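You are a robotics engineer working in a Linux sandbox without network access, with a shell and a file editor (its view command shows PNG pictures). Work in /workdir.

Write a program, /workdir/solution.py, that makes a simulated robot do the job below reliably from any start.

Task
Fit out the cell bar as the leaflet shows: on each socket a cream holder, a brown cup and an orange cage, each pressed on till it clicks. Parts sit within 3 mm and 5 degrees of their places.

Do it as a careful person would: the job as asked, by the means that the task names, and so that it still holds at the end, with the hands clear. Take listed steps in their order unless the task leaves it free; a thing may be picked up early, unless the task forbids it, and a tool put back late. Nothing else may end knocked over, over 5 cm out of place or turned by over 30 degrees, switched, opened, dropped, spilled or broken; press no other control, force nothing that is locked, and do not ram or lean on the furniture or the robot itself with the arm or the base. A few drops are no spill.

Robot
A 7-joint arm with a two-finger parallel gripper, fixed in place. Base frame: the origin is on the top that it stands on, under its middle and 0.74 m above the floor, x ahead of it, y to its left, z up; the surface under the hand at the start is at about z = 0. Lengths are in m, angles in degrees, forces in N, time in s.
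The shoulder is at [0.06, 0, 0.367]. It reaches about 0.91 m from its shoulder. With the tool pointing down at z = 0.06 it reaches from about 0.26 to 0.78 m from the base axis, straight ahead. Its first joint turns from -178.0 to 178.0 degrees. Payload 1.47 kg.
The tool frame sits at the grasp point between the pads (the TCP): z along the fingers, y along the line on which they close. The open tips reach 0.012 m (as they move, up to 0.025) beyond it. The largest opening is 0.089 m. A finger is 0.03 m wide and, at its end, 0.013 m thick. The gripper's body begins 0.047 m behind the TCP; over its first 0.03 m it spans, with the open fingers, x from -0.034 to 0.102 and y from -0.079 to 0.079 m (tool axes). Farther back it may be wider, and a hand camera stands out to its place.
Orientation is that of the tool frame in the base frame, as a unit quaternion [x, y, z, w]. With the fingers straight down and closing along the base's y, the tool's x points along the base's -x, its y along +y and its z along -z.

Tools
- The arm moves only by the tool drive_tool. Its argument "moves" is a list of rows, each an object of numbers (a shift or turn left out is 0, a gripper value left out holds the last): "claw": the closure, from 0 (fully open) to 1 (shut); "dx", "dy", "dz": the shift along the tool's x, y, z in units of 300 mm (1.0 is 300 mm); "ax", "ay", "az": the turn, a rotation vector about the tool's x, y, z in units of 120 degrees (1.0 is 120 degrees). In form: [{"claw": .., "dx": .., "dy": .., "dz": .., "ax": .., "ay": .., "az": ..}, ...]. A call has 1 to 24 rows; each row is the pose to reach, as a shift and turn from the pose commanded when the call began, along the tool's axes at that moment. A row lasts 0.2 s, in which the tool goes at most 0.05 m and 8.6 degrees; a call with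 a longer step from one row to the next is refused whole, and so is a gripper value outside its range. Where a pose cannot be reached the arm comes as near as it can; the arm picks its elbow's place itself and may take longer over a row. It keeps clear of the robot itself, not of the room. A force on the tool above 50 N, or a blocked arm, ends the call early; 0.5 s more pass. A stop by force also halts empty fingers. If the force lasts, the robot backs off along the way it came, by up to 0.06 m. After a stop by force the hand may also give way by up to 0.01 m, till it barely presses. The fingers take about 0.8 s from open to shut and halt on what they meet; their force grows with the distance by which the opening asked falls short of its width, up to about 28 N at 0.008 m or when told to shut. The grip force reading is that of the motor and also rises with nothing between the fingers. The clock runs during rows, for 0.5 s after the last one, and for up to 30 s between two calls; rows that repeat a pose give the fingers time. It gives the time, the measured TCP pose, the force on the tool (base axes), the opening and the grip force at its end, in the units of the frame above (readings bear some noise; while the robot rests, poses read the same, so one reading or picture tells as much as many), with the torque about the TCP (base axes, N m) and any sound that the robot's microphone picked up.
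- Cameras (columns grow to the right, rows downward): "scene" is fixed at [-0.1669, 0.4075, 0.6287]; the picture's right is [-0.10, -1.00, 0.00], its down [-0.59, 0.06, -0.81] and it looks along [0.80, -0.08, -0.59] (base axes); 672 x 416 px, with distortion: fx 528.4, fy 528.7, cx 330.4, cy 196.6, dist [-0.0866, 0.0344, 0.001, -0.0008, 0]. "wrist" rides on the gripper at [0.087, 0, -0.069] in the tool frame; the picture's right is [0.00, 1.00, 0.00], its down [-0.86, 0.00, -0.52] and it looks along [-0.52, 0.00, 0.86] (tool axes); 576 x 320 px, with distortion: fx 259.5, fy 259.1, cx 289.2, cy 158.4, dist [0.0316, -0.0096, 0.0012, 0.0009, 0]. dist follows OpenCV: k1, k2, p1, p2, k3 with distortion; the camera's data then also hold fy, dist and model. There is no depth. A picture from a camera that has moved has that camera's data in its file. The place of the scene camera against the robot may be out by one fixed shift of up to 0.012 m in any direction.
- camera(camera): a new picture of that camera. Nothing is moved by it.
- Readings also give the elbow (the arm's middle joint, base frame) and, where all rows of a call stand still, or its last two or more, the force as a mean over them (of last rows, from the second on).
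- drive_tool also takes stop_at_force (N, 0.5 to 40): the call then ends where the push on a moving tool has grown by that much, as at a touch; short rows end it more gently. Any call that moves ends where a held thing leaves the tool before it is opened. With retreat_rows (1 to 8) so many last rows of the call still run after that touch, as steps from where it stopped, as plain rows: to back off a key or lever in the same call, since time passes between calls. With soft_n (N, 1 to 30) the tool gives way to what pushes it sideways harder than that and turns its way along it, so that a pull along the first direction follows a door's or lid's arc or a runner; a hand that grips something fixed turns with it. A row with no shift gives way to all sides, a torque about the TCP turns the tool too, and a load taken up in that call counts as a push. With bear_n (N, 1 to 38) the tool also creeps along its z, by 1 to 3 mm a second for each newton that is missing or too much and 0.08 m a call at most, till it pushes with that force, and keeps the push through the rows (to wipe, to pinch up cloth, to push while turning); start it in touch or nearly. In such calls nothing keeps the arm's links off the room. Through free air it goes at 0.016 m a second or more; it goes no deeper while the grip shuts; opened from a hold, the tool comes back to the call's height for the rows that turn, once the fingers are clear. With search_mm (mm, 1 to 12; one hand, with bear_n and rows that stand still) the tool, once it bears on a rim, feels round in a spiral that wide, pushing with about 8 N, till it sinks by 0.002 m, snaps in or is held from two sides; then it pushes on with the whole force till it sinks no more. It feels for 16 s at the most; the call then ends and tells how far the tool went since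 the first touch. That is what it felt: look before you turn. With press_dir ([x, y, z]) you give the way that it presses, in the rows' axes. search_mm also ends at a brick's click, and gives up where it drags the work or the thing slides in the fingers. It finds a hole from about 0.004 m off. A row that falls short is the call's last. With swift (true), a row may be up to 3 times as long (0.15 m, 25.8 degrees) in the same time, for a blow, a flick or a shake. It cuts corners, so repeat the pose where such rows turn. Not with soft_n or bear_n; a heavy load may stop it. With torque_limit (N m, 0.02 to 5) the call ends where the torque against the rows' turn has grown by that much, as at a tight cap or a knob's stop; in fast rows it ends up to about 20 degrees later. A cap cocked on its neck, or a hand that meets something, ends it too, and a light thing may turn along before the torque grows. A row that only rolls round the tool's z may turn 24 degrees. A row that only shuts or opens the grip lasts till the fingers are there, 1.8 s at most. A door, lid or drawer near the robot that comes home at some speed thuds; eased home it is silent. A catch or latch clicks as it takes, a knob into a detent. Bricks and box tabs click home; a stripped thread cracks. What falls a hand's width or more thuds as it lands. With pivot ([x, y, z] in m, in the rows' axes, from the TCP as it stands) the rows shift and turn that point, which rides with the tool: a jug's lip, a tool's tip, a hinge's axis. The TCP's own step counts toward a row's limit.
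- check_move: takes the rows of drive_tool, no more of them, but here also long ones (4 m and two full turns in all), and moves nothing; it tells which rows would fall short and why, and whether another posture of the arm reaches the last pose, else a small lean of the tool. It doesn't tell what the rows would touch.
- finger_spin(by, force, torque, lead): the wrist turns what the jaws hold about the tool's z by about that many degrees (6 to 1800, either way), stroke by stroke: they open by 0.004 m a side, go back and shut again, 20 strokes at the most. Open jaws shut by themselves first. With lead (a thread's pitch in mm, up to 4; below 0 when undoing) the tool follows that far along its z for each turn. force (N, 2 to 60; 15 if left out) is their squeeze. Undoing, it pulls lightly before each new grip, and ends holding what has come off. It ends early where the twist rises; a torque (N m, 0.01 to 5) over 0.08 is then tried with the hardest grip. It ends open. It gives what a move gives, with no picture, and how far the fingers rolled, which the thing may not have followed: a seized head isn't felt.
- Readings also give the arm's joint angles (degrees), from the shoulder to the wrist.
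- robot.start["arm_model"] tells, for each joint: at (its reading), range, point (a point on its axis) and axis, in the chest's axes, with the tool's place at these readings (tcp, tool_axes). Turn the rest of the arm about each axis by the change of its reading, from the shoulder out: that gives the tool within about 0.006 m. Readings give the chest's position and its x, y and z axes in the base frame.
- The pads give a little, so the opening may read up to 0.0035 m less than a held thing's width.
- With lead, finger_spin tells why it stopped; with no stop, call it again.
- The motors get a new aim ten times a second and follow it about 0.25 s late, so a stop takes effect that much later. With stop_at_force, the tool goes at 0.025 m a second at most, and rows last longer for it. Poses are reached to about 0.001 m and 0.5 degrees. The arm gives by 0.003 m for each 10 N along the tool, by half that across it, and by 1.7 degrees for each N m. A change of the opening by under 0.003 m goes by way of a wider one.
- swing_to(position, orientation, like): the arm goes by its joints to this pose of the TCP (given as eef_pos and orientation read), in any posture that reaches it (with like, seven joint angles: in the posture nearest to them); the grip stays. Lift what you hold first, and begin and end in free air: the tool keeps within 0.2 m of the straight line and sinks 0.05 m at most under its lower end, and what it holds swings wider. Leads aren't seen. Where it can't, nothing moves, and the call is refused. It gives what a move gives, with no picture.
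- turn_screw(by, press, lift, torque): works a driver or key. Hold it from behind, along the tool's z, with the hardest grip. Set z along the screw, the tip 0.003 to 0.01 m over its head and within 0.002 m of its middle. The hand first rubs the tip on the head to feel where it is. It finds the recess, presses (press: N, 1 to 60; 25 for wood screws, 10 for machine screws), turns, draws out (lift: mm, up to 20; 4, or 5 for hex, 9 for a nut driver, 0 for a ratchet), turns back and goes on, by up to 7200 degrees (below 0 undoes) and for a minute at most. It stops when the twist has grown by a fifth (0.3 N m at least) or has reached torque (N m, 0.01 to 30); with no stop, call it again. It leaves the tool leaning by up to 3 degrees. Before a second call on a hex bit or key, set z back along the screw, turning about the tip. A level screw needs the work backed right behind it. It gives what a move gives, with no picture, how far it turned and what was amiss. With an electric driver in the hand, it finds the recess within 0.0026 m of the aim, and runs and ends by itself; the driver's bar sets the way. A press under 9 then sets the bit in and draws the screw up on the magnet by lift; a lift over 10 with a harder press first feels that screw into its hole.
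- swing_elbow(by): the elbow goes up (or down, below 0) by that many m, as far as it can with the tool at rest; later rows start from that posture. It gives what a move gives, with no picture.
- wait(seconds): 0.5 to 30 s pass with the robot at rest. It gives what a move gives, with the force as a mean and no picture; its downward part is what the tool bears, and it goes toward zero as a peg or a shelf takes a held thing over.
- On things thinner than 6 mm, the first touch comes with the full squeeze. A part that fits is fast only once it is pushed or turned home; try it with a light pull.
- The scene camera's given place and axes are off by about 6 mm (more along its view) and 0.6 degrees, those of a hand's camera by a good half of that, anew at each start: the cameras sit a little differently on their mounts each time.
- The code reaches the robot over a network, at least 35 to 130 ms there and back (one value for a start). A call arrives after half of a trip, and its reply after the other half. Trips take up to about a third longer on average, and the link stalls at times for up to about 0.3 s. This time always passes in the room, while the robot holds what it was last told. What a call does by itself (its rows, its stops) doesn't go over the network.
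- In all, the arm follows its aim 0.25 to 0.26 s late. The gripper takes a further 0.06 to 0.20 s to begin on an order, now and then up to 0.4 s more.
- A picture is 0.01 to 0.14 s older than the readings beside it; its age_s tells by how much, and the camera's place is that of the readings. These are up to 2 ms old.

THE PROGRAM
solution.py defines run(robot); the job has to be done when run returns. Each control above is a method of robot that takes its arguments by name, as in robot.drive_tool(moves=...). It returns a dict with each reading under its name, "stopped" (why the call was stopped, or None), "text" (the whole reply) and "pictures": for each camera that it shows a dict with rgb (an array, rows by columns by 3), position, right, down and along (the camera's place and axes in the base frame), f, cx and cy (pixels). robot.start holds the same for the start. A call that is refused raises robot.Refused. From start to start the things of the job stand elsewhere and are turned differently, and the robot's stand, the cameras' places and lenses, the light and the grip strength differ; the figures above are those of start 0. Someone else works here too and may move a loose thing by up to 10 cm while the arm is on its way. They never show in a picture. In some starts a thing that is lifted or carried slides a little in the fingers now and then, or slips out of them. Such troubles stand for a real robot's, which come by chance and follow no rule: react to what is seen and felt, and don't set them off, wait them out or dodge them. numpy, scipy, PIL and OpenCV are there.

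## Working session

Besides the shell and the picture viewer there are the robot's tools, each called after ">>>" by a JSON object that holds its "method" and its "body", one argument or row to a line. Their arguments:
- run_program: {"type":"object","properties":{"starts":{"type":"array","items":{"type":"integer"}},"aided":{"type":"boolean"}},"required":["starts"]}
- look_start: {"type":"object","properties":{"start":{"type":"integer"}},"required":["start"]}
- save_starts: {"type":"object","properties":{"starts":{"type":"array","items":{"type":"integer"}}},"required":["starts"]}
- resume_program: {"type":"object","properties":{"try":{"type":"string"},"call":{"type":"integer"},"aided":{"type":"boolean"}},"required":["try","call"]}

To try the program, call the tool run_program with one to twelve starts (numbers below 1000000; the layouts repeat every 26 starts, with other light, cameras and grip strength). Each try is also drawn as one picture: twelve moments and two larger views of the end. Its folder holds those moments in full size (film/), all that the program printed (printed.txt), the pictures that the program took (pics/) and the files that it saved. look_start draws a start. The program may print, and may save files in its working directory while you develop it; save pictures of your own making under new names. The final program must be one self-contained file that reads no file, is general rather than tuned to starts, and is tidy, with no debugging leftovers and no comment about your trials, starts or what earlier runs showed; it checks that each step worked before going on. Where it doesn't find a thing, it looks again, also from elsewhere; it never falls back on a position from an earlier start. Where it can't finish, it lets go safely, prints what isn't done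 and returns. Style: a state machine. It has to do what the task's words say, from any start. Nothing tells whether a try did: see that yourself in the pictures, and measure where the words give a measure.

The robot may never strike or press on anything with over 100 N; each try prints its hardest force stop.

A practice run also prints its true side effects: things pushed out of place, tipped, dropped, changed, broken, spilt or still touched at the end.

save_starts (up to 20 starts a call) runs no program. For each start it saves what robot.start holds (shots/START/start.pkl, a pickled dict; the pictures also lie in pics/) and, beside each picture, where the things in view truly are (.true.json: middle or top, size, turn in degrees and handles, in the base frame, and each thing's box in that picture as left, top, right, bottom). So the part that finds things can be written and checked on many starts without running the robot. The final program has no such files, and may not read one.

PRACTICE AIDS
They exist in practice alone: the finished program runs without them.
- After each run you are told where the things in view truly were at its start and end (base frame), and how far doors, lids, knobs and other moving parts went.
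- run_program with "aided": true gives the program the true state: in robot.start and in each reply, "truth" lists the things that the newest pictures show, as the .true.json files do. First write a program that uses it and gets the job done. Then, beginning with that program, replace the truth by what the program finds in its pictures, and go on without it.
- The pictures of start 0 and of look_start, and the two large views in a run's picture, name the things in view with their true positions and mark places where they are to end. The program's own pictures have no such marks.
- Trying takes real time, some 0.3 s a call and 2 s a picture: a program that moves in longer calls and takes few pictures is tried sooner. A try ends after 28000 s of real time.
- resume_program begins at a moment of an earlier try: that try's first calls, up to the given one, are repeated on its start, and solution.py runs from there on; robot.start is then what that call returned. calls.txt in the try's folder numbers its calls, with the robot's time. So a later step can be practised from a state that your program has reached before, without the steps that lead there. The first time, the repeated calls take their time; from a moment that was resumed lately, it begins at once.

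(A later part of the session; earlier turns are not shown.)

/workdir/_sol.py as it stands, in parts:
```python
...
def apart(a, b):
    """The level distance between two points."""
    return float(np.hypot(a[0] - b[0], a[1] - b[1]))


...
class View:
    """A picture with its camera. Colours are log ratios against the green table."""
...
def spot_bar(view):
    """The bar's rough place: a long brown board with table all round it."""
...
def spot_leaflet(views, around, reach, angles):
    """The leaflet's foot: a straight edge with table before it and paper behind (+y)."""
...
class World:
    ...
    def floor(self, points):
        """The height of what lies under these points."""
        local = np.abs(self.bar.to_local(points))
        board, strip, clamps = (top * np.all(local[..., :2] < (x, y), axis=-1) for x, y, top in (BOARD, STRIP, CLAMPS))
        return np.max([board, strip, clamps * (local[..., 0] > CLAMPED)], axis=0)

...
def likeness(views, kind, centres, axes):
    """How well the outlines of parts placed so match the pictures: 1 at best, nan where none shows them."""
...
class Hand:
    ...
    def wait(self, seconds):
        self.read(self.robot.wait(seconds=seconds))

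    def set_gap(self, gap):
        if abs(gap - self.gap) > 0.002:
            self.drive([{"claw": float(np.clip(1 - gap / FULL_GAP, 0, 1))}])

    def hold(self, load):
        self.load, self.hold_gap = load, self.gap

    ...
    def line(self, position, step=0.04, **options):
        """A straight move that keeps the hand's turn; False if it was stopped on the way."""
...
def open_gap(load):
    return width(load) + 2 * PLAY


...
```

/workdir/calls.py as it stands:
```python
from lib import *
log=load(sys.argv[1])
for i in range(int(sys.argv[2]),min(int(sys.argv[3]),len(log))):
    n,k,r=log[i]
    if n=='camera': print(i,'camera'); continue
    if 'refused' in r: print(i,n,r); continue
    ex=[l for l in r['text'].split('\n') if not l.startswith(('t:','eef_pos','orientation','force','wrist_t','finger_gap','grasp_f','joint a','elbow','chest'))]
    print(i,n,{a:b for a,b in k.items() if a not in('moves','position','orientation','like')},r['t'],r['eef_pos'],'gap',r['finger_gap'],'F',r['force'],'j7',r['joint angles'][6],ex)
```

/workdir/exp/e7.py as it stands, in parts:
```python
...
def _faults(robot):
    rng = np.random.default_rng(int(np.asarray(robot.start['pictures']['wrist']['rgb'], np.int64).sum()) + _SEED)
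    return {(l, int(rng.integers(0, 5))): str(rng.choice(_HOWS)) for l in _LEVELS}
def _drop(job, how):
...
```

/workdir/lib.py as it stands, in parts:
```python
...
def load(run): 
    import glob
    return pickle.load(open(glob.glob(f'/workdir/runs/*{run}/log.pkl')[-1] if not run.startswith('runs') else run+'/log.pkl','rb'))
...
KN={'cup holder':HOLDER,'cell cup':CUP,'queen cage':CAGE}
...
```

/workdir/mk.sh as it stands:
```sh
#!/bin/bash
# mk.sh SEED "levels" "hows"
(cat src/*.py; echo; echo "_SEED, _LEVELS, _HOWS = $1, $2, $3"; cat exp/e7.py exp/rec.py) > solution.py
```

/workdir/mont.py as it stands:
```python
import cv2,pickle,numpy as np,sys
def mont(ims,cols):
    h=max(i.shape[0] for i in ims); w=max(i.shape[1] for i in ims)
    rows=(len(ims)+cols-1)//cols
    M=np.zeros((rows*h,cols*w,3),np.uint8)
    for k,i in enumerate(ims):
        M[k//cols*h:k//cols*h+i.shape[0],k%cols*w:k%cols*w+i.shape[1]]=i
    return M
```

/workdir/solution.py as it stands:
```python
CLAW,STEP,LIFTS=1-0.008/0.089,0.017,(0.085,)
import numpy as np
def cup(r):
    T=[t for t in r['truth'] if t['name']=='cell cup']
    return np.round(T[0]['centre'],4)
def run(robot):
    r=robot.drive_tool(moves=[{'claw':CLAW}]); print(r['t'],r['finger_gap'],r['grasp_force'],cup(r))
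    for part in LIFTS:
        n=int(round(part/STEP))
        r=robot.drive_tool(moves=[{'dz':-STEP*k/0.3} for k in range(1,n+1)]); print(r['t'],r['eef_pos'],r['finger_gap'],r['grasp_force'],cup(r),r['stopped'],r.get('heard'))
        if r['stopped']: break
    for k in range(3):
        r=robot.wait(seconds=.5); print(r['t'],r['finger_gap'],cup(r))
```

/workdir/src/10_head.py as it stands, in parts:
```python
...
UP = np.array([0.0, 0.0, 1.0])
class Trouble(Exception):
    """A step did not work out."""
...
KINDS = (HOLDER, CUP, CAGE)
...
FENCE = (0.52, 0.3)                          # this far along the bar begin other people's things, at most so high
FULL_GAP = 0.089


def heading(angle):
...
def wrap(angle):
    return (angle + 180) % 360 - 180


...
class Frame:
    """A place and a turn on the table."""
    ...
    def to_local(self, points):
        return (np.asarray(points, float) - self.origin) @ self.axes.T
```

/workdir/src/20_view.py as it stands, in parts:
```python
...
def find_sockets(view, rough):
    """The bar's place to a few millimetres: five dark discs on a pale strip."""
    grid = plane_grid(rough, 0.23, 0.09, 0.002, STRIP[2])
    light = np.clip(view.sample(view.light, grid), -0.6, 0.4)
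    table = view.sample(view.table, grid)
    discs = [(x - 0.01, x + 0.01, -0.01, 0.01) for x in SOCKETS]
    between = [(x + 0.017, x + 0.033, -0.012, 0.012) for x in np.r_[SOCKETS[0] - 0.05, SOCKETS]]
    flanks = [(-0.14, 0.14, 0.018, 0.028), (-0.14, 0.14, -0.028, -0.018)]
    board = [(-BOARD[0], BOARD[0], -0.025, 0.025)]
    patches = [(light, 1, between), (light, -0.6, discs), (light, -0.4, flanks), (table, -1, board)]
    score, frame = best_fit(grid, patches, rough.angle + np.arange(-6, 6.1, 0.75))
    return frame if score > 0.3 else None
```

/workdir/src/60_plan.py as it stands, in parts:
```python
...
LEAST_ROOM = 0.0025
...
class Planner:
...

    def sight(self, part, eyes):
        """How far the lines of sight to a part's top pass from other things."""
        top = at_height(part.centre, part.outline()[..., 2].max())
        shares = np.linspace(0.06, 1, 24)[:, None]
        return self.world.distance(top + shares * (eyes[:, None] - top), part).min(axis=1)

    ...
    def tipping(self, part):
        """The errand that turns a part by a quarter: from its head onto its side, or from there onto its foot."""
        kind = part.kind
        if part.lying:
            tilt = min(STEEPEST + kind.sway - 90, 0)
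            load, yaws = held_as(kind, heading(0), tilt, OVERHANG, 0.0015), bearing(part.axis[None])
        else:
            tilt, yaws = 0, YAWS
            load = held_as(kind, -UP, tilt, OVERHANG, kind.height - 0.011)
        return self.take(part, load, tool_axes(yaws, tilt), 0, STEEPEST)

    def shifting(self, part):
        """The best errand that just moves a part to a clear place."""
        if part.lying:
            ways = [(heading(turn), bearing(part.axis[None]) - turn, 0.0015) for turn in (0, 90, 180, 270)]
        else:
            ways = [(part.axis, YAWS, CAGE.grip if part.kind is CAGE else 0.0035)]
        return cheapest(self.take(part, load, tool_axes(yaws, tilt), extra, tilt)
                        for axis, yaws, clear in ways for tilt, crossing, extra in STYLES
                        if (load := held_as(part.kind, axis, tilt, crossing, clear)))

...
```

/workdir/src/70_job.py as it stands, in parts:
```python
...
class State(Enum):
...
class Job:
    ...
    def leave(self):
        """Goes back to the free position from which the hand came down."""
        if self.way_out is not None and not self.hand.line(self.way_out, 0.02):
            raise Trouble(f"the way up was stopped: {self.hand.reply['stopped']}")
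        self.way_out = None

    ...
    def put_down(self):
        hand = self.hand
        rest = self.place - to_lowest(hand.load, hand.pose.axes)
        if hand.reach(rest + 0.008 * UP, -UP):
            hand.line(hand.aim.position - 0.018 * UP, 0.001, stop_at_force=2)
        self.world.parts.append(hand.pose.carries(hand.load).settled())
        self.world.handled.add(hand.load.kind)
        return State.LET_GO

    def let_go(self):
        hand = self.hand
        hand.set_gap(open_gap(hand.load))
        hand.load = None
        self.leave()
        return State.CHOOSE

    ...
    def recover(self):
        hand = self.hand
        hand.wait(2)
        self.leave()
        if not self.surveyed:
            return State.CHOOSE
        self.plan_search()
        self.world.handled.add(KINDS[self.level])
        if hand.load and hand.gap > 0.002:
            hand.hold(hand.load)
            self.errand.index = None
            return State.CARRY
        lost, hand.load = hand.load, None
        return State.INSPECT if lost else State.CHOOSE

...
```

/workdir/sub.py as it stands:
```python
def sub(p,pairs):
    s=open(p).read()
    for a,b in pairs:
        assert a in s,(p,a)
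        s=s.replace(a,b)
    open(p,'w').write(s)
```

>>> {"method": "resume_program", "body": {
  "try": "019_start22",
  "call": 121,
  "aided": true
}}

```text
start 22: the program ran to its end; ended at 234 s after 5 calls; force stops 0; side effects: cell cup1 is still touched; picture: runs/021_start22/film.png
truly, at the start (base frame, m): cup holder middle [0.604, 0.036, 0.008], turned -18.0 degrees; cell cup middle [0.651, 0.052, 0.008], turned -2.0 degrees; queen cage middle [0.387, -0.172, 0.034], turned -154.0 degrees; cup holder middle [0.528, -0.17, 0.008], turned 31.0 degrees; cell cup middle [0.553, -0.257, 0.008], turned 99.0 degrees; queen cage middle [0.37, 0.049, 0.034], turned 75.0 degrees; cup holder middle [0.677, -0.119, 0.008], turned -39.0 degrees; cell cup middle [0.326, -0.001, 0.008], turned -162.0 degrees; queen cage middle [0.434, 0.012, 0.034], turned 61.0 degrees; cup holder middle [0.251, -0.169, 0.008], turned -123.0 degrees; cell cup middle [0.676, -0.021, 0.008], turned -172.0 degrees; queen cage middle [0.535, 0.005, 0.034], turned 157.0 degrees; cup holder middle [0.52, 0.06, 0.008], turned -175.0 degrees; cell cup middle [0.445, 0.053, 0.008], turned -63.0 degrees; queen cage middle [0.449, -0.196, 0.034], turned -167.0 degrees
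truly, at the end (base frame, m): cell cup middle [0.65, 0.053, 0.094], turned -2.0 degrees; queen cage middle [0.37, 0.049, 0.034], turned 75.0 degrees; cell cup middle [0.326, -0.001, 0.008], turned -162.0 degrees; queen cage middle [0.434, 0.012, 0.034], turned 61.0 degrees; cup holder middle [0.54, -0.075, 0.045], turned 37.0 degrees; cell cup middle [0.676, -0.021, 0.008], turned -172.0 degrees; queen cage middle [0.535, 0.005, 0.034], turned 157.0 degrees; cup holder middle [0.49, -0.075, 0.044], turned 156.0 degrees; cell cup middle [0.445, 0.053, 0.008], turned -63.0 degrees
228.4 0.012 10.8 [0.651 0.052 0.008]
230.2 [0.6494, 0.0528, 0.1178] 0.012 10.4 [0.65  0.053 0.094] None None
231.3 0.012 [0.65  0.053 0.094]
232.3 0.012 [0.65  0.053 0.094]
233.6 0.012 [0.65  0.052 0.094]
```

```bash
cd /workdir
cat > dbg.sh <<'E'
#!/bin/bash
# dbg.sh RUN from to : compact state log
tr '#' '\n' < runs/$1/dbg.txt | grep -v '^ *$' | grep -v '^[0-9]* \(choose\|carry\|take\|let_go\|approach\) *$' | awk -v a=${2:-0} -v b=${3:-9999} '{ if ($1 ~ /^[0-9]+$/) n=$1; if (n>=a && n<=b) print }' | cut -c1-${4:-200}
E
chmod +x dbg.sh; ./dbg.sh 019_start22 195 300 | grep -v 'search *$'; echo; ./dbg.sh 019_start19 30 110; ./dbg.sh 019_start19 240 300; python calls.py 019_start22 208 235 | cut -c1-330 | grep -v camera | sed 's/"joints allow[^"]*"//' | grep -i 'bear\|stop'
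```

```text
196 press miss [-0.1  0.3 -0.1]  
  cup(0.327,-0.002,0.007 up) -> 3 tilt 0/0 x 0.000 cost 0.4  
210 press 
!! slide cup
PRESS: the cup did not click
220 recover  
223 put_down 
229 study +cup(0.534,-0.191,0.007 up) -cup(0.540,-0.186,0.007 up?) 
  cup(0.534,-0.191,0.007 up) -> 3 tilt 0/0 x 0.000 cost 0.0  
292 press miss [ 0.1  0.6 -0.1]  
297 choose No cup is to be found.
297 park  Not done: cage 1, cage 2, cage 3, cage 4, cup 5, cage 5

42 press 
!! slide holder
miss [-4.9 -1.9 -1.9]  
  holder(0.189,0.448,0.008 up) -> 2 tilt 0/0 x 0.000 cost 0.0  
56 press miss [0.1 0.2 0. ]  
  holder(0.092,0.297,0.008 up) -> 3 tilt 0/0 x 0.000 cost 0.3  
70 press miss [0.5 0.4 0.5]  
  holder(0.233,0.538,0.008 up) -> 4 tilt 0/0 x 0.000 cost 1.1  
78 take TAKE: the fingers closed to 0.1 mm, which does not fit the holder
83 recover  
85 study +holder(0.269,0.496,0.008 up?) -holder(0.234,0.537,0.008 up?) 
94 study +holder(0.269,0.495,0.008 up) -holder(0.269,0.496,0.008 up?) 
  holder(0.269,0.495,0.008 up) -> 4 tilt 0/0 x 0.000 cost 0.4  
247 press 
!! drop low cage
PRESS: the cage has slipped: the fingers are 0.1 mm apart
253 recover  
255 inspect  
260 push_home  
  cage(0.344,0.731,0.034 up) -> 4 tilt 20/20 x -0.013 cost 5.0  
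270 study +cage(0.343,0.731,0.034 up) -cage(0.344,0.731,0.034 up?) 
  cage(0.343,0.731,0.034 up) -> 4 tilt 20/20 x -0.013 cost 5.2  
288 press miss [0.7 0.  0.1]  
294 inspect  
299 park  All five holders, cups and cages are on.
210 drive_tool {'stop_at_force': 6} 368.9 [0.487, -0.0805, 0.0989] gap 0.012 F [-0.5, -0.2, -0.1] j7 -60.3 []
213 drive_tool {'bear_n': 10, 'press_dir': [0.0044687020978517854, -0.00012590708057453616, 0.9999900073745577], 'search_mm': 4} 388.6 [0.4874, -0.0892, 0.0769] gap 0.012 F [-1.6, -1.0, 2.2] j7 -61.6 ['mean force: [-0.45, 0.31, 7.53]', , 'the tool went since the first t
215 drive_tool {'stop_at_force': 6} 391.9 [0.4864, -0.0803, 0.0989] gap 0.012 F [-0.1, 0.6, -0.8] j7 -60.3 []
218 drive_tool {'bear_n': 10, 'press_dir': [0.0, 0.0, 1.0], 'search_mm': 9} 411.7 [0.4824, -0.0854, 0.0772] gap 0.012 F [0.3, -1.0, 5.5] j7 -62.9 ['mean force: [-1.14, -0.56, 7.43]', , 'the tool went since the first touch: [-0.0039, -0.0038, -0.0046]']
223 drive_tool {'stop_at_force': 6} 422.1 [0.5353, -0.1904, 0.0465] gap 0.012 F [0.8, 0.0, -1.1] j7 -61.4 []
226 drive_tool {'stop_at_force': 2} 427.4 [0.535, -0.1903, 0.0302] gap 0.012 F [-0.2, -0.3, 1.1] j7 -61.4 [, "stopped in row 14: the force on the tool changed by as much as was asked; the commanded pose now lies on the row's line, as far along as the tool got"]
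```

```bash
cd /workdir && python - <<'E'
from sub import sub
sub('src/70_job.py',[('''        hand.wait(2)
        self.leave()
''','''        hand.wait(2)
        hand.line(hand.aim.position + 0.002 * UP)       # the first move after a loss is stopped at once
        self.leave()
''')])
sub('src/60_plan.py',[('''    def sight(self, part, eyes):''','''    def lowest(self, part):
        """How near the fingertips may come to what a part lies on."""
        return LEAST_ROOM + 0.0005 if self.world.floor(part.centre) else 0.0015

    def sight(self, part, eyes):'''),
('OVERHANG, 0.0015), bearing','OVERHANG, self.lowest(part)), bearing'),
('- turn, 0.0015) for turn','- turn, self.lowest(part)) for turn')])
sub('exp/e7.py',[('''{(l, int(rng.integers(0, 5))): str(rng.choice(_HOWS)) for l in _LEVELS}''','''{(l, int(k)): str(rng.choice(_HOWS)) for l in set(_LEVELS) for k in rng.permutation(5)[:_LEVELS.count(l)]}''')])
E
./mk.sh 1 "(0,0,2,2)" "('lift','mid','mid')"
```

```text
(no output)
```

>>> {"method": "run_program", "body": {
  "starts": [15,17,23],
  "aided": true
}}

```text
start 15: the program ran to its end; ended at 609 s after 350 calls; force stops 0; side effects: none; picture: runs/022_start15/film.png
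truly, at the start (base frame, m): cup holder middle [0.416, -0.106, 0.008], turned 111.0 degrees; cell cup middle [0.437, 0.128, 0.008], turned -47.0 degrees; queen cage middle [0.498, 0.124, 0.034], turned 163.0 degrees; cup holder middle [0.291, 0.121, 0.008], turned 39.0 degrees; cell cup middle [0.383, 0.105, 0.008], turned 100.0 degrees; queen cage middle [0.362, -0.097, 0.034], turned -180.0 degrees; cup holder middle [0.239, 0.117, 0.008], turned 101.0 degrees; cell cup middle [0.255, -0.067, 0.008], turned -155.0 degrees; queen cage middle [0.309, 0.167, 0.034], turned -85.0 degrees; cup holder middle [0.552, 0.167, 0.008], turned 119.0 degrees; cell cup middle [0.306, 0.079, 0.008], turned -83.0 degrees; queen cage middle [0.207, -0.113, 0.034], turned 61.0 degrees; cup holder middle [0.576, 0.112, 0.008], turned -36.0 degrees; cell cup middle [0.205, 0.171, 0.008], turned -16.0 degrees; queen cage middle [0.169, -0.01, 0.034], turned -107.0 degrees
truly, at the end (base frame, m): queen cage middle [0.29, 0.025, 0.065], turned 23.0 degrees; queen cage middle [0.39, 0.025, 0.065], turned -159.0 degrees; queen cage middle [0.34, 0.025, 0.065], turned -116.0 degrees; queen cage middle [0.44, 0.025, 0.065], turned 151.0 degrees; queen cage middle [0.49, 0.025, 0.065], turned -102.0 degrees; cell bar leaflet middle [0.384, -0.312, 0.133], turned 168.0 degrees
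!! faults {(0, 0): 'mid', (0, 4): 'lift', (2, 4): 'mid', (2, 3): 'mid'}
!! drop mid holder [0.4   0.063 0.099]
CARRY: the holder has slipped: the fingers are 0.0 mm apart
!! drop lift holder [0.57  0.173 0.093]
CARRY: the holder has slipped: the fingers are 0.0 mm apart
!! drop mid cage [ 0.361 -0.038  0.152]
CARRY: the cage has slipped: the fingers are 0.0 mm apart
!! drop mid cage [0.383 0.007 0.145]
All five holders, cups and cages are on.
real 444 s cpu 52 s

start 17: the program ran to its end; ended at 704 s after 403 calls; force stops 0; side effects: none; picture: runs/022_start17/film.png
truly, at the start (base frame, m): cup holder middle [0.49, -0.177, 0.008], turned -172.0 degrees; cell cup middle [0.305, 0.062, 0.008], turned 121.0 degrees; queen cage middle [0.533, 0.081, 0.034], turned 180.0 degrees; cup holder middle [0.579, -0.15, 0.008], turned -18.0 degrees; cell cup middle [0.37, -0.11, 0.008], turned -41.0 degrees; queen cage middle [0.337, 0.141, 0.034], turned 102.0 degrees; cup holder middle [0.309, -0.098, 0.008], turned 62.0 degrees; cell cup middle [0.662, 0.039, 0.008], turned -149.0 degrees; queen cage middle [0.649, -0.064, 0.034], turned -108.0 degrees; cup holder middle [0.292, 0.112, 0.008], turned -37.0 degrees; cell cup middle [0.464, -0.105, 0.008], turned -23.0 degrees; queen cage middle [0.367, 0.043, 0.034], turned -128.0 degrees; cup holder middle [0.424, -0.094, 0.008], turned -169.0 degrees; cell cup middle [0.209, -0.109, 0.008], turned -172.0 degrees; queen cage middle [0.221, -0.176, 0.034], turned 97.0 degrees; cell bar leaflet middle [0.466, -0.364, 0.133], turned -169.0 degrees
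truly, at the end (base frame, m): queen cage middle [0.29, -0.025, 0.065], turned -70.0 degrees; queen cage middle [0.34, -0.025, 0.065], turned 72.0 degrees; queen cage middle [0.44, -0.025, 0.065], turned 2.0 degrees; queen cage middle [0.39, -0.025, 0.065], turned -137.0 degrees; queen cage middle [0.49, -0.025, 0.065], turned 36.0 degrees; cell bar leaflet middle [0.466, -0.364, 0.133], turned -169.0 degrees
!! faults {(0, 1): 'mid', (0, 0): 'mid', (2, 3): 'lift', (2, 0): 'mid'}
!! drop mid holder [ 0.402 -0.077  0.1  ]
CARRY: the holder has slipped: the fingers are 0.0 mm apart
!! drop mid holder [ 0.329 -0.056  0.098]
CARRY: the holder has slipped: the fingers are 0.0 mm apart
!! drop mid cage [ 0.433 -0.046  0.124]
CARRY: the cage has slipped: the fingers are 0.0 mm apart
!! drop lift cage [ 0.236 -0.188  0.15 ]
CARRY: the cage has slipped: the fingers are 0.0 mm apart
All five holders, cups and cages are on.
real 502 s cpu 61 s

start 23: the program ran to its end; ended at 284 s after 164 calls; force stops 0; side effects: cell holder2 on the floor; picture: runs/022_start23/film.png
truly, at the start (base frame, m): cup holder middle [0.609, -0.066, 0.008], turned 20.0 degrees; cell cup middle [0.366, -0.04, 0.008], turned -81.0 degrees; queen cage middle [0.612, 0.136, 0.034], turned -110.0 degrees; cup holder middle [0.424, 0.12, 0.008], turned -56.0 degrees; cell cup middle [0.544, 0.158, 0.008], turned -174.0 degrees; queen cage middle [0.321, -0.029, 0.034], turned 92.0 degrees; cup holder middle [0.419, -0.061, 0.008], turned -95.0 degrees; cell cup middle [0.402, 0.172, 0.008], turned 173.0 degrees; queen cage middle [0.461, -0.143, 0.034], turned 115.0 degrees; cup holder middle [0.292, 0.101, 0.008], turned 63.0 degrees; cell cup middle [0.485, 0.134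, 0.008], turned 133.0 degrees; queen cage middle [0.278, -0.135, 0.034], turned -39.0 degrees; cup holder middle [0.354, 0.148, 0.008], turned -78.0 degrees; cell cup middle [0.325, -0.072, 0.008], turned -60.0 degrees; queen cage middle [0.393, -0.106, 0.034], turned -75.0 degrees; cell bar leaflet middle [0.432, -0.317, 0.133], turned -171.0 degrees
truly, at the end (base frame, m): cup holder middle [0.29, 0.025, 0.045], turned -90.0 degrees; cell cup middle [0.366, -0.04, 0.008], turned -81.0 degrees; queen cage middle [0.612, 0.136, 0.034], turned -110.0 degrees; cup holder middle [0.4, 0.846, -0.731], turned -119.0 degrees; cell cup middle [0.544, 0.158, 0.008], turned -174.0 degrees; queen cage middle [0.321, -0.029, 0.034], turned 92.0 degrees; cup holder middle [0.39, 0.025, 0.044], turned -85.0 degrees; cell cup middle [0.402, 0.172, 0.008], turned 173.0 degrees; queen cage middle [0.461, -0.143, 0.034], turned 115.0 degrees; cup holder middle [0.44, 0.025, 0.045], turned 34.0 degrees; cell cup middle [0.485, 0.134, 0.008], turned 133.0 degrees; queen cage middle [0.278, -0.135, 0.034], turned -39.0 degrees; cup holder middle [0.34, 0.025, 0.044], turned -108.0 degrees; cell cup middle [0.325, -0.072, 0.008], turned -60.0 degrees; queen cage middle [0.393, -0.106, 0.034], turned -75.0 degrees; fondant block middle [1.13, 0.142, 0.043], turned 176.0 degrees
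!! faults {(0, 4): 'lift', (0, 1): 'mid', (2, 1): 'mid', (2, 2): 'mid'}
!! drop mid holder [0.373 0.062 0.1  ]
CARRY: the holder has slipped: the fingers are 0.0 mm apart
Not done: cup 1, cage 1, cup 2, cage 2, cup 3, cage 3, cup 4, cage 4, holder 5, cup 5, cage 5
real 224 s cpu 35 s
```

>>> {"method": "save_starts", "body": {
  "starts": [5001,5002,5003,5004,5005,5006,5007,5008,5009,5010,5011,5012,5013,5014,5015,5016,5017,5018,5019,5020]
}}

```text
shots/5001: start.pkl, pics/000_scene.true.json, pics/000_wrist.true.json
shots/5002: start.pkl, pics/000_scene.true.json, pics/000_wrist.true.json
shots/5003: start.pkl, pics/000_scene.true.json, pics/000_wrist.true.json
shots/5004: start.pkl, pics/000_scene.true.json, pics/000_wrist.true.json
shots/5005: start.pkl, pics/000_scene.true.json, pics/000_wrist.true.json
shots/5006: start.pkl, pics/000_scene.true.json, pics/000_wrist.true.json
shots/5007: start.pkl, pics/000_scene.true.json, pics/000_wrist.true.json
shots/5008: start.pkl, pics/000_scene.true.json, pics/000_wrist.true.json
shots/5009: start.pkl, pics/000_scene.true.json, pics/000_wrist.true.json
shots/5010: start.pkl, pics/000_scene.true.json, pics/000_wrist.true.json
shots/5011: start.pkl, pics/000_scene.true.json, pics/000_wrist.true.json
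shots/5012: start.pkl, pics/000_scene.true.json, pics/000_wrist.true.json
shots/5013: start.pkl, pics/000_scene.true.json, pics/000_wrist.true.json
shots/5014: start.pkl, pics/000_scene.true.json, pics/000_wrist.true.json
shots/5015: start.pkl, pics/000_scene.true.json, pics/000_wrist.true.json
shots/5016: start.pkl, pics/000_scene.true.json, pics/000_wrist.true.json
shots/5017: start.pkl, pics/000_scene.true.json, pics/000_wrist.true.json
shots/5018: start.pkl, pics/000_scene.true.json, pics/000_wrist.true.json
shots/5019: start.pkl, pics/000_scene.true.json, pics/000_wrist.true.json
shots/5020: start.pkl, pics/000_scene.true.json, pics/000_wrist.true.json
```

```bash
cd /workdir && ./dbg.sh 022_start15 | grep -v 'press miss\|up) -> [0-9]' ; echo; ./dbg.sh 022_start17 | grep -v 'press miss\|up) -> [0-9]'; echo;  ./dbg.sh 022_start23 | grep -v 'press miss\|up) -> [0-9]\|search *$'; grep -n "layouts.pkl" *.py | head -3
```

```text
1 find_bar  
3 survey [ 0.0011  0.0017  0.0002  0.0021 -0.0029 -0.0004] Frame(origin=array([0.390455  , 0.02465839, 0.        ]), angle=np.float64(-0.04256811675855504)) [5, 5, 5] [] 
!! faults {(0, 0): 'mid', (0, 4): 'lift', (2, 4): 'mid', (2, 3): 'mid'}
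!! drop mid holder [0.4   0.063 0.099]
CARRY: the holder has slipped: the fingers are 0.0 mm apart
30 recover  
32 inspect  
37 search +holder(0.485,0.200,0.009 ly137?) 
41 study +holder(0.486,0.200,0.009 ly-43) -holder(0.485,0.200,0.009 ly137?) 
  holder(0.486,0.200,0.009 ly-43) -> None tilt 0/66 x -0.011 cost 2.9  
111 put_down 
117 study +holder(0.570,0.173,0.008 up) -holder(0.570,0.164,0.008 up?) 
!! drop lift holder [0.57  0.173 0.093]
CARRY: the holder has slipped: the fingers are 0.0 mm apart
136 recover  
138 inspect +holder(0.569,0.172,0.008 up?) 
143 study +holder(0.569,0.173,0.008 up) -holder(0.569,0.172,0.008 up?) 
165 inspect  
237 inspect  
!! drop mid cage [ 0.361 -0.038  0.152]
CARRY: the cage has slipped: the fingers are 0.0 mm apart
299 recover  
301 inspect +cage(0.362,-0.039,0.034 up?) 
306 study +cage(0.363,-0.039,0.034 up) -cage(0.362,-0.039,0.034 up?) 
!! drop mid cage [0.383 0.007 0.145]
345 inspect  
350 park  All five holders, cups and cages are on.

1 find_bar  
4 survey [-0.0024 -0.0004 -0.0002  0.0017 -0.0037  0.0013] Frame(origin=array([ 0.39039659, -0.0254721 ,  0.        ]), angle=np.float64(0.0038459149576212503)) [5, 5, 5] [] 
!! faults {(0, 1): 'mid', (0, 0): 'mid', (2, 3): 'lift', (2, 0): 'mid'}
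!! drop mid holder [ 0.402 -0.077  0.1  ]
CARRY: the holder has slipped: the fingers are 0.0 mm apart
31 recover  
33 inspect +holder(0.403,-0.078,0.008 up?) 
38 study +holder(0.403,-0.079,0.008 up) -holder(0.403,-0.078,0.008 up?) 
!! drop mid holder [ 0.329 -0.056  0.098]
CARRY: the holder has slipped: the fingers are 0.0 mm apart
71 recover  
73 inspect +holder(0.329,-0.056,0.024 up?) 
78 study +holder(0.330,-0.056,0.024 up) -holder(0.329,-0.056,0.024 up?) 
142 inspect  
214 inspect  
!! drop mid cage [ 0.433 -0.046  0.124]
CARRY: the cage has slipped: the fingers are 0.0 mm apart
230 recover  
232 inspect +cage(0.512,-0.146,0.013 ly-118?) 
237 study +cage(0.512,-0.145,0.013 ly-119) -cage(0.512,-0.146,0.013 ly-118?) 
!! drop lift cage [ 0.236 -0.188  0.15 ]
CARRY: the cage has slipped: the fingers are 0.0 mm apart
294 recover  
296 inspect  
301 search  
305 search +cage(0.217,-0.216,0.013 ly-127?) 
309 study +cage(0.217,-0.216,0.013 ly-126) -cage(0.217,-0.216,0.013 ly-127?) 
  cage(0.512,-0.145,0.013 ly-119) -> None tilt -18/66 x -0.012 cost 1.5  
328 put_down 
333 study +cage(0.488,-0.174,0.034 up) -cage(0.491,-0.174,0.034 up?) 
  cage(0.217,-0.216,0.013 ly-126) -> None tilt -18/66 x -0.012 cost 0.4  
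367 put_down 
373 study +cage(0.129,-0.317,0.034 up) -cage(0.131,-0.314,0.034 up?) 
398 inspect  
403 park  All five holders, cups and cages are on.

1 find_bar  
3 survey [-0.0032 -0.0049 -0.001   0.0029 -0.0048 -0.0021] Frame(origin=array([0.38982114, 0.02456056, 0.        ]), angle=np.float64(0.029489311370775352)) [5, 5, 5] [] 
!! faults {(0, 4): 'lift', (0, 1): 'mid', (2, 1): 'mid', (2, 2): 'mid'}
!! drop mid holder [0.373 0.062 0.1  ]
CARRY: the holder has slipped: the fingers are 0.0 mm apart
44 recover  
46 inspect +holder(0.377,0.100,0.008 down?) 
51 study +holder(0.377,0.101,0.008 down) -holder(0.377,0.100,0.008 down?) 
  holder(0.377,0.101,0.008 down) -> None tilt 0/66 x -0.011 cost 0.0  
110 put_down 
115 study -holder(0.390,0.116,0.009 ly-100?) 
164 choose No holder is to be found.
164 park  Not done: cup 1, cage 1, cup 2, cage 2, cup 3, cage 3, cup 4, cage 4, holder 5, cup 5, cage 5
t18.py:3:LAY=pickle.load(open('layouts.pkl','rb'))
t8.py:2:L=pickle.load(open('layouts.pkl','rb'))
t9.py:18:pickle.dump(out,open('layouts.pkl','wb'))
```

```bash
cd /workdir && cat > tr.py <<'E'
from lib import *
log=load(sys.argv[1]); name=sys.argv[4]; near=np.array(eval(sys.argv[5])) if len(sys.argv)>5 else None
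for i in range(int(sys.argv[2]),int(sys.argv[3])):
    n,k,r=log[i]
    T=[t for t in r.get('truth',[]) if name in t['name']]
    ref=near if near is not None else r.get('eef_pos',[0,0,0])
    T.sort(key=lambda t:apart(t['centre'],ref))
    if T and near is not None: near=np.array(T[0]['centre'])
    print(i,n[:5],r.get('t'),r.get('eef_pos'),r.get('finger_gap'),r.get('force'),(r.get('stopped') or '')[:30],r.get('heard') or '',T and {a:np.round(b,4).tolist() for a,b in T[0].items() if a in('centre','size')})
E
python tr.py 022_start23 103 122 holder "[.377,.101]"
```

```text
103 drive 188.7 [0.3851, 0.1066, 0.033] 0.0319 [0.6, 0.0, 0.2]   {'centre': [0.377, 0.101, 0.008], 'size': [0.019, 0.019, 0.016]}
104 drive 189.7 [0.3855, 0.1081, 0.0304] 0.0319 [-0.5, -0.1, 0.1]   {'centre': [0.377, 0.101, 0.008], 'size': [0.019, 0.019, 0.016]}
105 drive 190.6 [0.3844, 0.1073, 0.0291] 0.0319 [-0.8, 0.3, -0.3]   {'centre': [0.377, 0.101, 0.008], 'size': [0.019, 0.019, 0.016]}
106 drive 191.8 [0.3844, 0.1073, 0.0291] 0.0189 [0.4, -0.5, 1.2]   {'centre': [0.377, 0.101, 0.008], 'size': [0.019, 0.019, 0.016]}
107 drive 193.6 [0.3848, 0.107, 0.1141] 0.0189 [0.9, -0.1, -0.2]   {'centre': [0.377, 0.101, 0.093], 'size': [0.019, 0.019, 0.016]}
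108 swing 196.3 [0.3648, 0.1295, 0.1602] 0.0189 [-0.1, 0.1, -0.3]   {'centre': [0.35, 0.125, 0.143], 'size': [0.019, 0.019, 0.016]}
109 swing 199.0 [0.393, 0.1291, 0.1134] 0.0189 [0.3, -0.3, -0.9]   {'centre': [0.39, 0.114, 0.096], 'size': [0.019, 0.019, 0.016]}
110 drive 202.6 [0.3921, 0.1297, 0.0415] 0.0189 [-0.1, -0.3, 0.8]   {'centre': [0.39, 0.115, 0.024], 'size': [0.019, 0.019, 0.016]}
111 drive 203.6 [0.3921, 0.1298, 0.0374] 0.0189 [0.4, -0.3, 0.6]   {'centre': [0.39, 0.115, 0.02], 'size': [0.019, 0.019, 0.016]}
112 drive 206.3 [0.3928, 0.1304, 0.0297] 0.0189 [0.7, -0.5, 0.2] stopped in row 11: the force o  {'centre': [0.39, 0.116, 0.012], 'size': [0.019, 0.019, 0.016]}
113 drive 207.3 [0.3919, 0.1298, 0.0297] 0.0322 [-0.1, 0.2, 0.4]   {'centre': [0.396, 0.114, 0.012], 'size': [0.019, 0.019, 0.016]}
114 drive 209.1 [0.3926, 0.1293, 0.1145] 0.0322 [0.2, -0.2, -0.1]   {'centre': [0.397, 0.113, 0.097], 'size': [0.019, 0.019, 0.016]}
115 swing 210.6 [0.3295, 0.1708, 0.1598] 0.0322 [0.7, 0.0, 0.0]   {'centre': [0.39, 0.025, 0.044], 'size': [0.019, 0.019, 0.016]}
116 swing 212.5 [0.3741, 0.0856, 0.1072] 0.0322 [1.2, 0.4, -0.6]  thud {'centre': [0.39, 0.025, 0.044], 'size': [0.019, 0.019, 0.016]}
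117 drive 213.9 [0.3742, 0.086, 0.1068] 0.0888 [-0.2, 0.8, 0.9]   {'centre': [0.39, 0.025, 0.044], 'size': [0.019, 0.019, 0.016]}
118 camer None None None None   {'centre': [0.39, 0.025, 0.044], 'size': [0.019, 0.019, 0.016]}
119 swing 216.1 [0.4197, 0.0994, 0.1064] 0.0888 [0.3, 0.1, -0.3]   {'centre': [0.39, 0.025, 0.044], 'size': [0.019, 0.019, 0.016]}
120 camer None None None None   {'centre': [0.39, 0.025, 0.044], 'size': [0.019, 0.019, 0.016]}
121 swing 218.2 [0.4063, 0.145, 0.1073] 0.0888 [-0.3, 0.3, 0.5]   {'centre': [0.39, 0.025, 0.044], 'size': [0.019, 0.019, 0.016]}
```

```bash
cd /workdir && python - <<'E'
from sub import sub
sub('src/70_job.py',[('''        hand = self.hand
        hand.set_gap(open_gap(hand.load))
        hand.load = None
        self.leave()
        return State.CHOOSE
''','''        hand = self.hand
        load, hand.load = hand.load, None
        hand.set_gap(open_gap(load))
        self.leave()
        if self.errand.index is None:
            hand.set_gap(0)
            if hand.gap > EMPTY:
                hand.hold(load)
                raise Trouble(f"the {load.kind.name} has come up with the fingers")
        return State.CHOOSE
'''),('hand.gap > 0.002','hand.gap > EMPTY')])
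sub('src/10_head.py',[('''FULL_GAP = 0.089
''','''FULL_GAP = 0.089
EMPTY = 0.002                                # fingers that close this far hold nothing
''')])
E
cat > t24.py <<'E'
from lib import *
LAY=pickle.load(open('layouts.pkl','rb'))
for s in map(int,sys.argv[1:]):
    st=pickle.load(open(f'shots/{s}/start.pkl','rb')); v=View(st['pictures']['scene']); bar=spot_bar(v)
    (o,a),(lo,la)=LAY[s%26]
    if not bar: print(s,'NO BAR'); continue
    lf=spot_leaflet([v],bar,.5,np.arange(0,360,4))
    wv=View(st['pictures']['wrist']); out=[]
    T=[t for t in json.load(open(f'shots/{s}/pics/000_wrist.true.json'))['things'] if t['name'] in KN]
    for k in KINDS:
        sc=[]
        for t in T:
            if KN[t['name']] is k:
                cs=np.array([*t['centre'][:2],k.height/2])+np.array([[x,y,0] for x in np.arange(-8,9) for y in np.arange(-8,9)])*.0015
                l=likeness([wv],k,cs,np.tile(UP,(len(cs),1)))
                if not np.isnan(l).all(): sc.append(round(float(np.nanmax(l)),2))
        out.append(sc)
    print(s,s%26,'bar %.0f mm %.0f deg'%(1000*apart(bar.origin,o),wrap(2*(bar.angle-a))/2),'leaf',lf and '%.0f mm %.0f deg'%(1000*Frame(lo,la).to_local(lf.origin)[1],wrap(lf.angle-la)),'mean',wv.rgb.mean((0,1)).round(),out)
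E
python t24.py $(seq 5001 5020) 2>&1 | grep -v Warn
```

```text
5001 9 bar 7 mm 3 deg leaf -7 mm 1 deg mean [104. 100.  89.] [[0.95, 0.94, 0.94, 0.95, 0.95], [0.94, 0.91, 0.85, 0.94], [0.91, 0.8]]
5002 10 bar 9 mm 0 deg leaf -0 mm 1 deg mean [70. 66. 58.] [[0.95, 0.95, 0.94, 0.93], [0.75, 0.94, 0.95, 0.73], [0.92, 0.95, 0.92, 0.83]]
5003 11 bar 9 mm 6 deg leaf -4 mm 0 deg mean [121. 118. 100.] [[0.95, 0.77, 0.95, 0.51], [0.68, -0.27, 0.92, 0.95, 0.91], [0.78, 0.95, 0.95, 0.17, 0.94]]
5004 12 bar 19 mm 3 deg leaf -16 mm 0 deg mean [86. 79. 67.] [[0.95, 0.89, 0.95], [0.75, 0.95, 0.85, 0.93], [0.57, 0.95, -0.29]]
5005 13 bar 14 mm 0 deg leaf 10 mm 0 deg mean [88. 86. 73.] [[0.95, 0.95, 0.92, 0.92], [0.95, 0.0, 0.78, 0.0], [0.94, 0.68, 0.68]]
5006 14 bar 8 mm 0 deg leaf -2 mm -1 deg mean [96. 94. 81.] [[0.95, 0.95, 0.95, 0.95], [0.92, 0.86, 0.72, 0.93], [0.87, 0.62, 0.83, 0.85]]
5007 15 bar 7 mm -3 deg leaf -5 mm 0 deg mean [74. 74. 67.] [[0.94, 0.86, 0.95], [0.94, 0.94], [0.89, 0.57]]
5008 16 bar 14 mm 0 deg leaf -12 mm 0 deg mean [89. 81. 68.] [[0.74, 0.95], [0.95], [0.95, 0.87]]
5009 17 bar 7 mm 0 deg leaf 3 mm 0 deg mean [91. 88. 74.] [[0.94, 0.95, 0.95, 0.95, 0.95], [0.95, 0.91, -0.03, 0.94], [0.84, 0.63, 0.95, 0.58]]
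5010 18 bar 11 mm 0 deg leaf -14 mm 0 deg mean [66. 63. 54.] [[0.95, 0.94, 0.94, 0.93], [0.93, 0.94, 0.92], [0.95]]
5011 19 bar 4 mm -1 deg leaf -5 mm 0 deg mean [78. 77. 65.] [[0.95, 0.95, 0.94, 0.95], [0.86, 0.81], [0.77, 0.83, 0.91, -0.14, 0.93]]
5012 20 bar 5 mm 0 deg leaf -5 mm 0 deg mean [97. 87. 68.] [[0.86, 0.95, 0.95, 0.95, 0.95], [0.95, 0.94, 0.61, 0.95, 0.78], [0.93, 0.94, 0.95, 0.85, 0.84]]
5013 21 bar 5 mm 0 deg leaf 0 mm -1 deg mean [77. 71. 58.] [[0.94, 0.94, 0.9], [0.9, 0.91, 0.86], [0.83, 0.82, 0.71, 0.8]]
5014 22 bar 21 mm 0 deg leaf -20 mm 0 deg mean [80. 74. 63.] [[0.95, 0.95, -0.16, 0.95], [0.95, 0.93, 0.95, 0.95, 0.44], [0.94, 0.95, 0.95, 0.95]]
5015 23 bar 4 mm 0 deg leaf -2 mm 0 deg mean [84. 79. 68.] [[0.95, 0.95, 0.94, 0.46], [0.84, 0.95, 0.95, 0.95], [0.92, 0.87, 0.84]]
5016 24 bar 18 mm 0 deg leaf -10 mm 0 deg mean [86. 82. 73.] [[0.94, 0.52, 0.95, 0.95, 0.92], [0.9, 0.85, 0.93, 0.77], [0.92, 0.82, 0.61, 0.9]]
5017 25 bar 5 mm 0 deg leaf 0 mm 1 deg mean [94. 86. 74.] [[0.95, 0.94], [0.89, 0.92], [0.88, 0.87]]
5018 0 bar 20 mm 0 deg leaf -21 mm 0 deg mean [114. 107.  94.] [[0.94, 0.95, 0.95, 0.91], [0.92, 0.9, 0.79, 0.86, 0.85], [0.93, 0.94, 0.92, 0.79, 0.92]]
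5019 1 bar 18 mm 0 deg leaf 4 mm 2 deg mean [81. 77. 64.] [[0.95, 0.95, 0.94, 0.95], [0.88, 0.94, 0.9, 0.92, 0.88], [0.84, 0.93, 0.94]]
5020 2 bar 9 mm -3 deg leaf -7 mm 0 deg mean [95. 92. 87.] [[0.95, 0.95], [0.92, 0.93], [0.95, 0.65, 0.9, 0.95]]
```

```bash
cd /workdir && sed -i 's/np.arange(-6, 6.1, 0.75)/np.arange(-9, 9.1, 0.75)/' src/20_view.py && cat src/*.py exp/rec.py > solution.py
```

```text
(no output)
```

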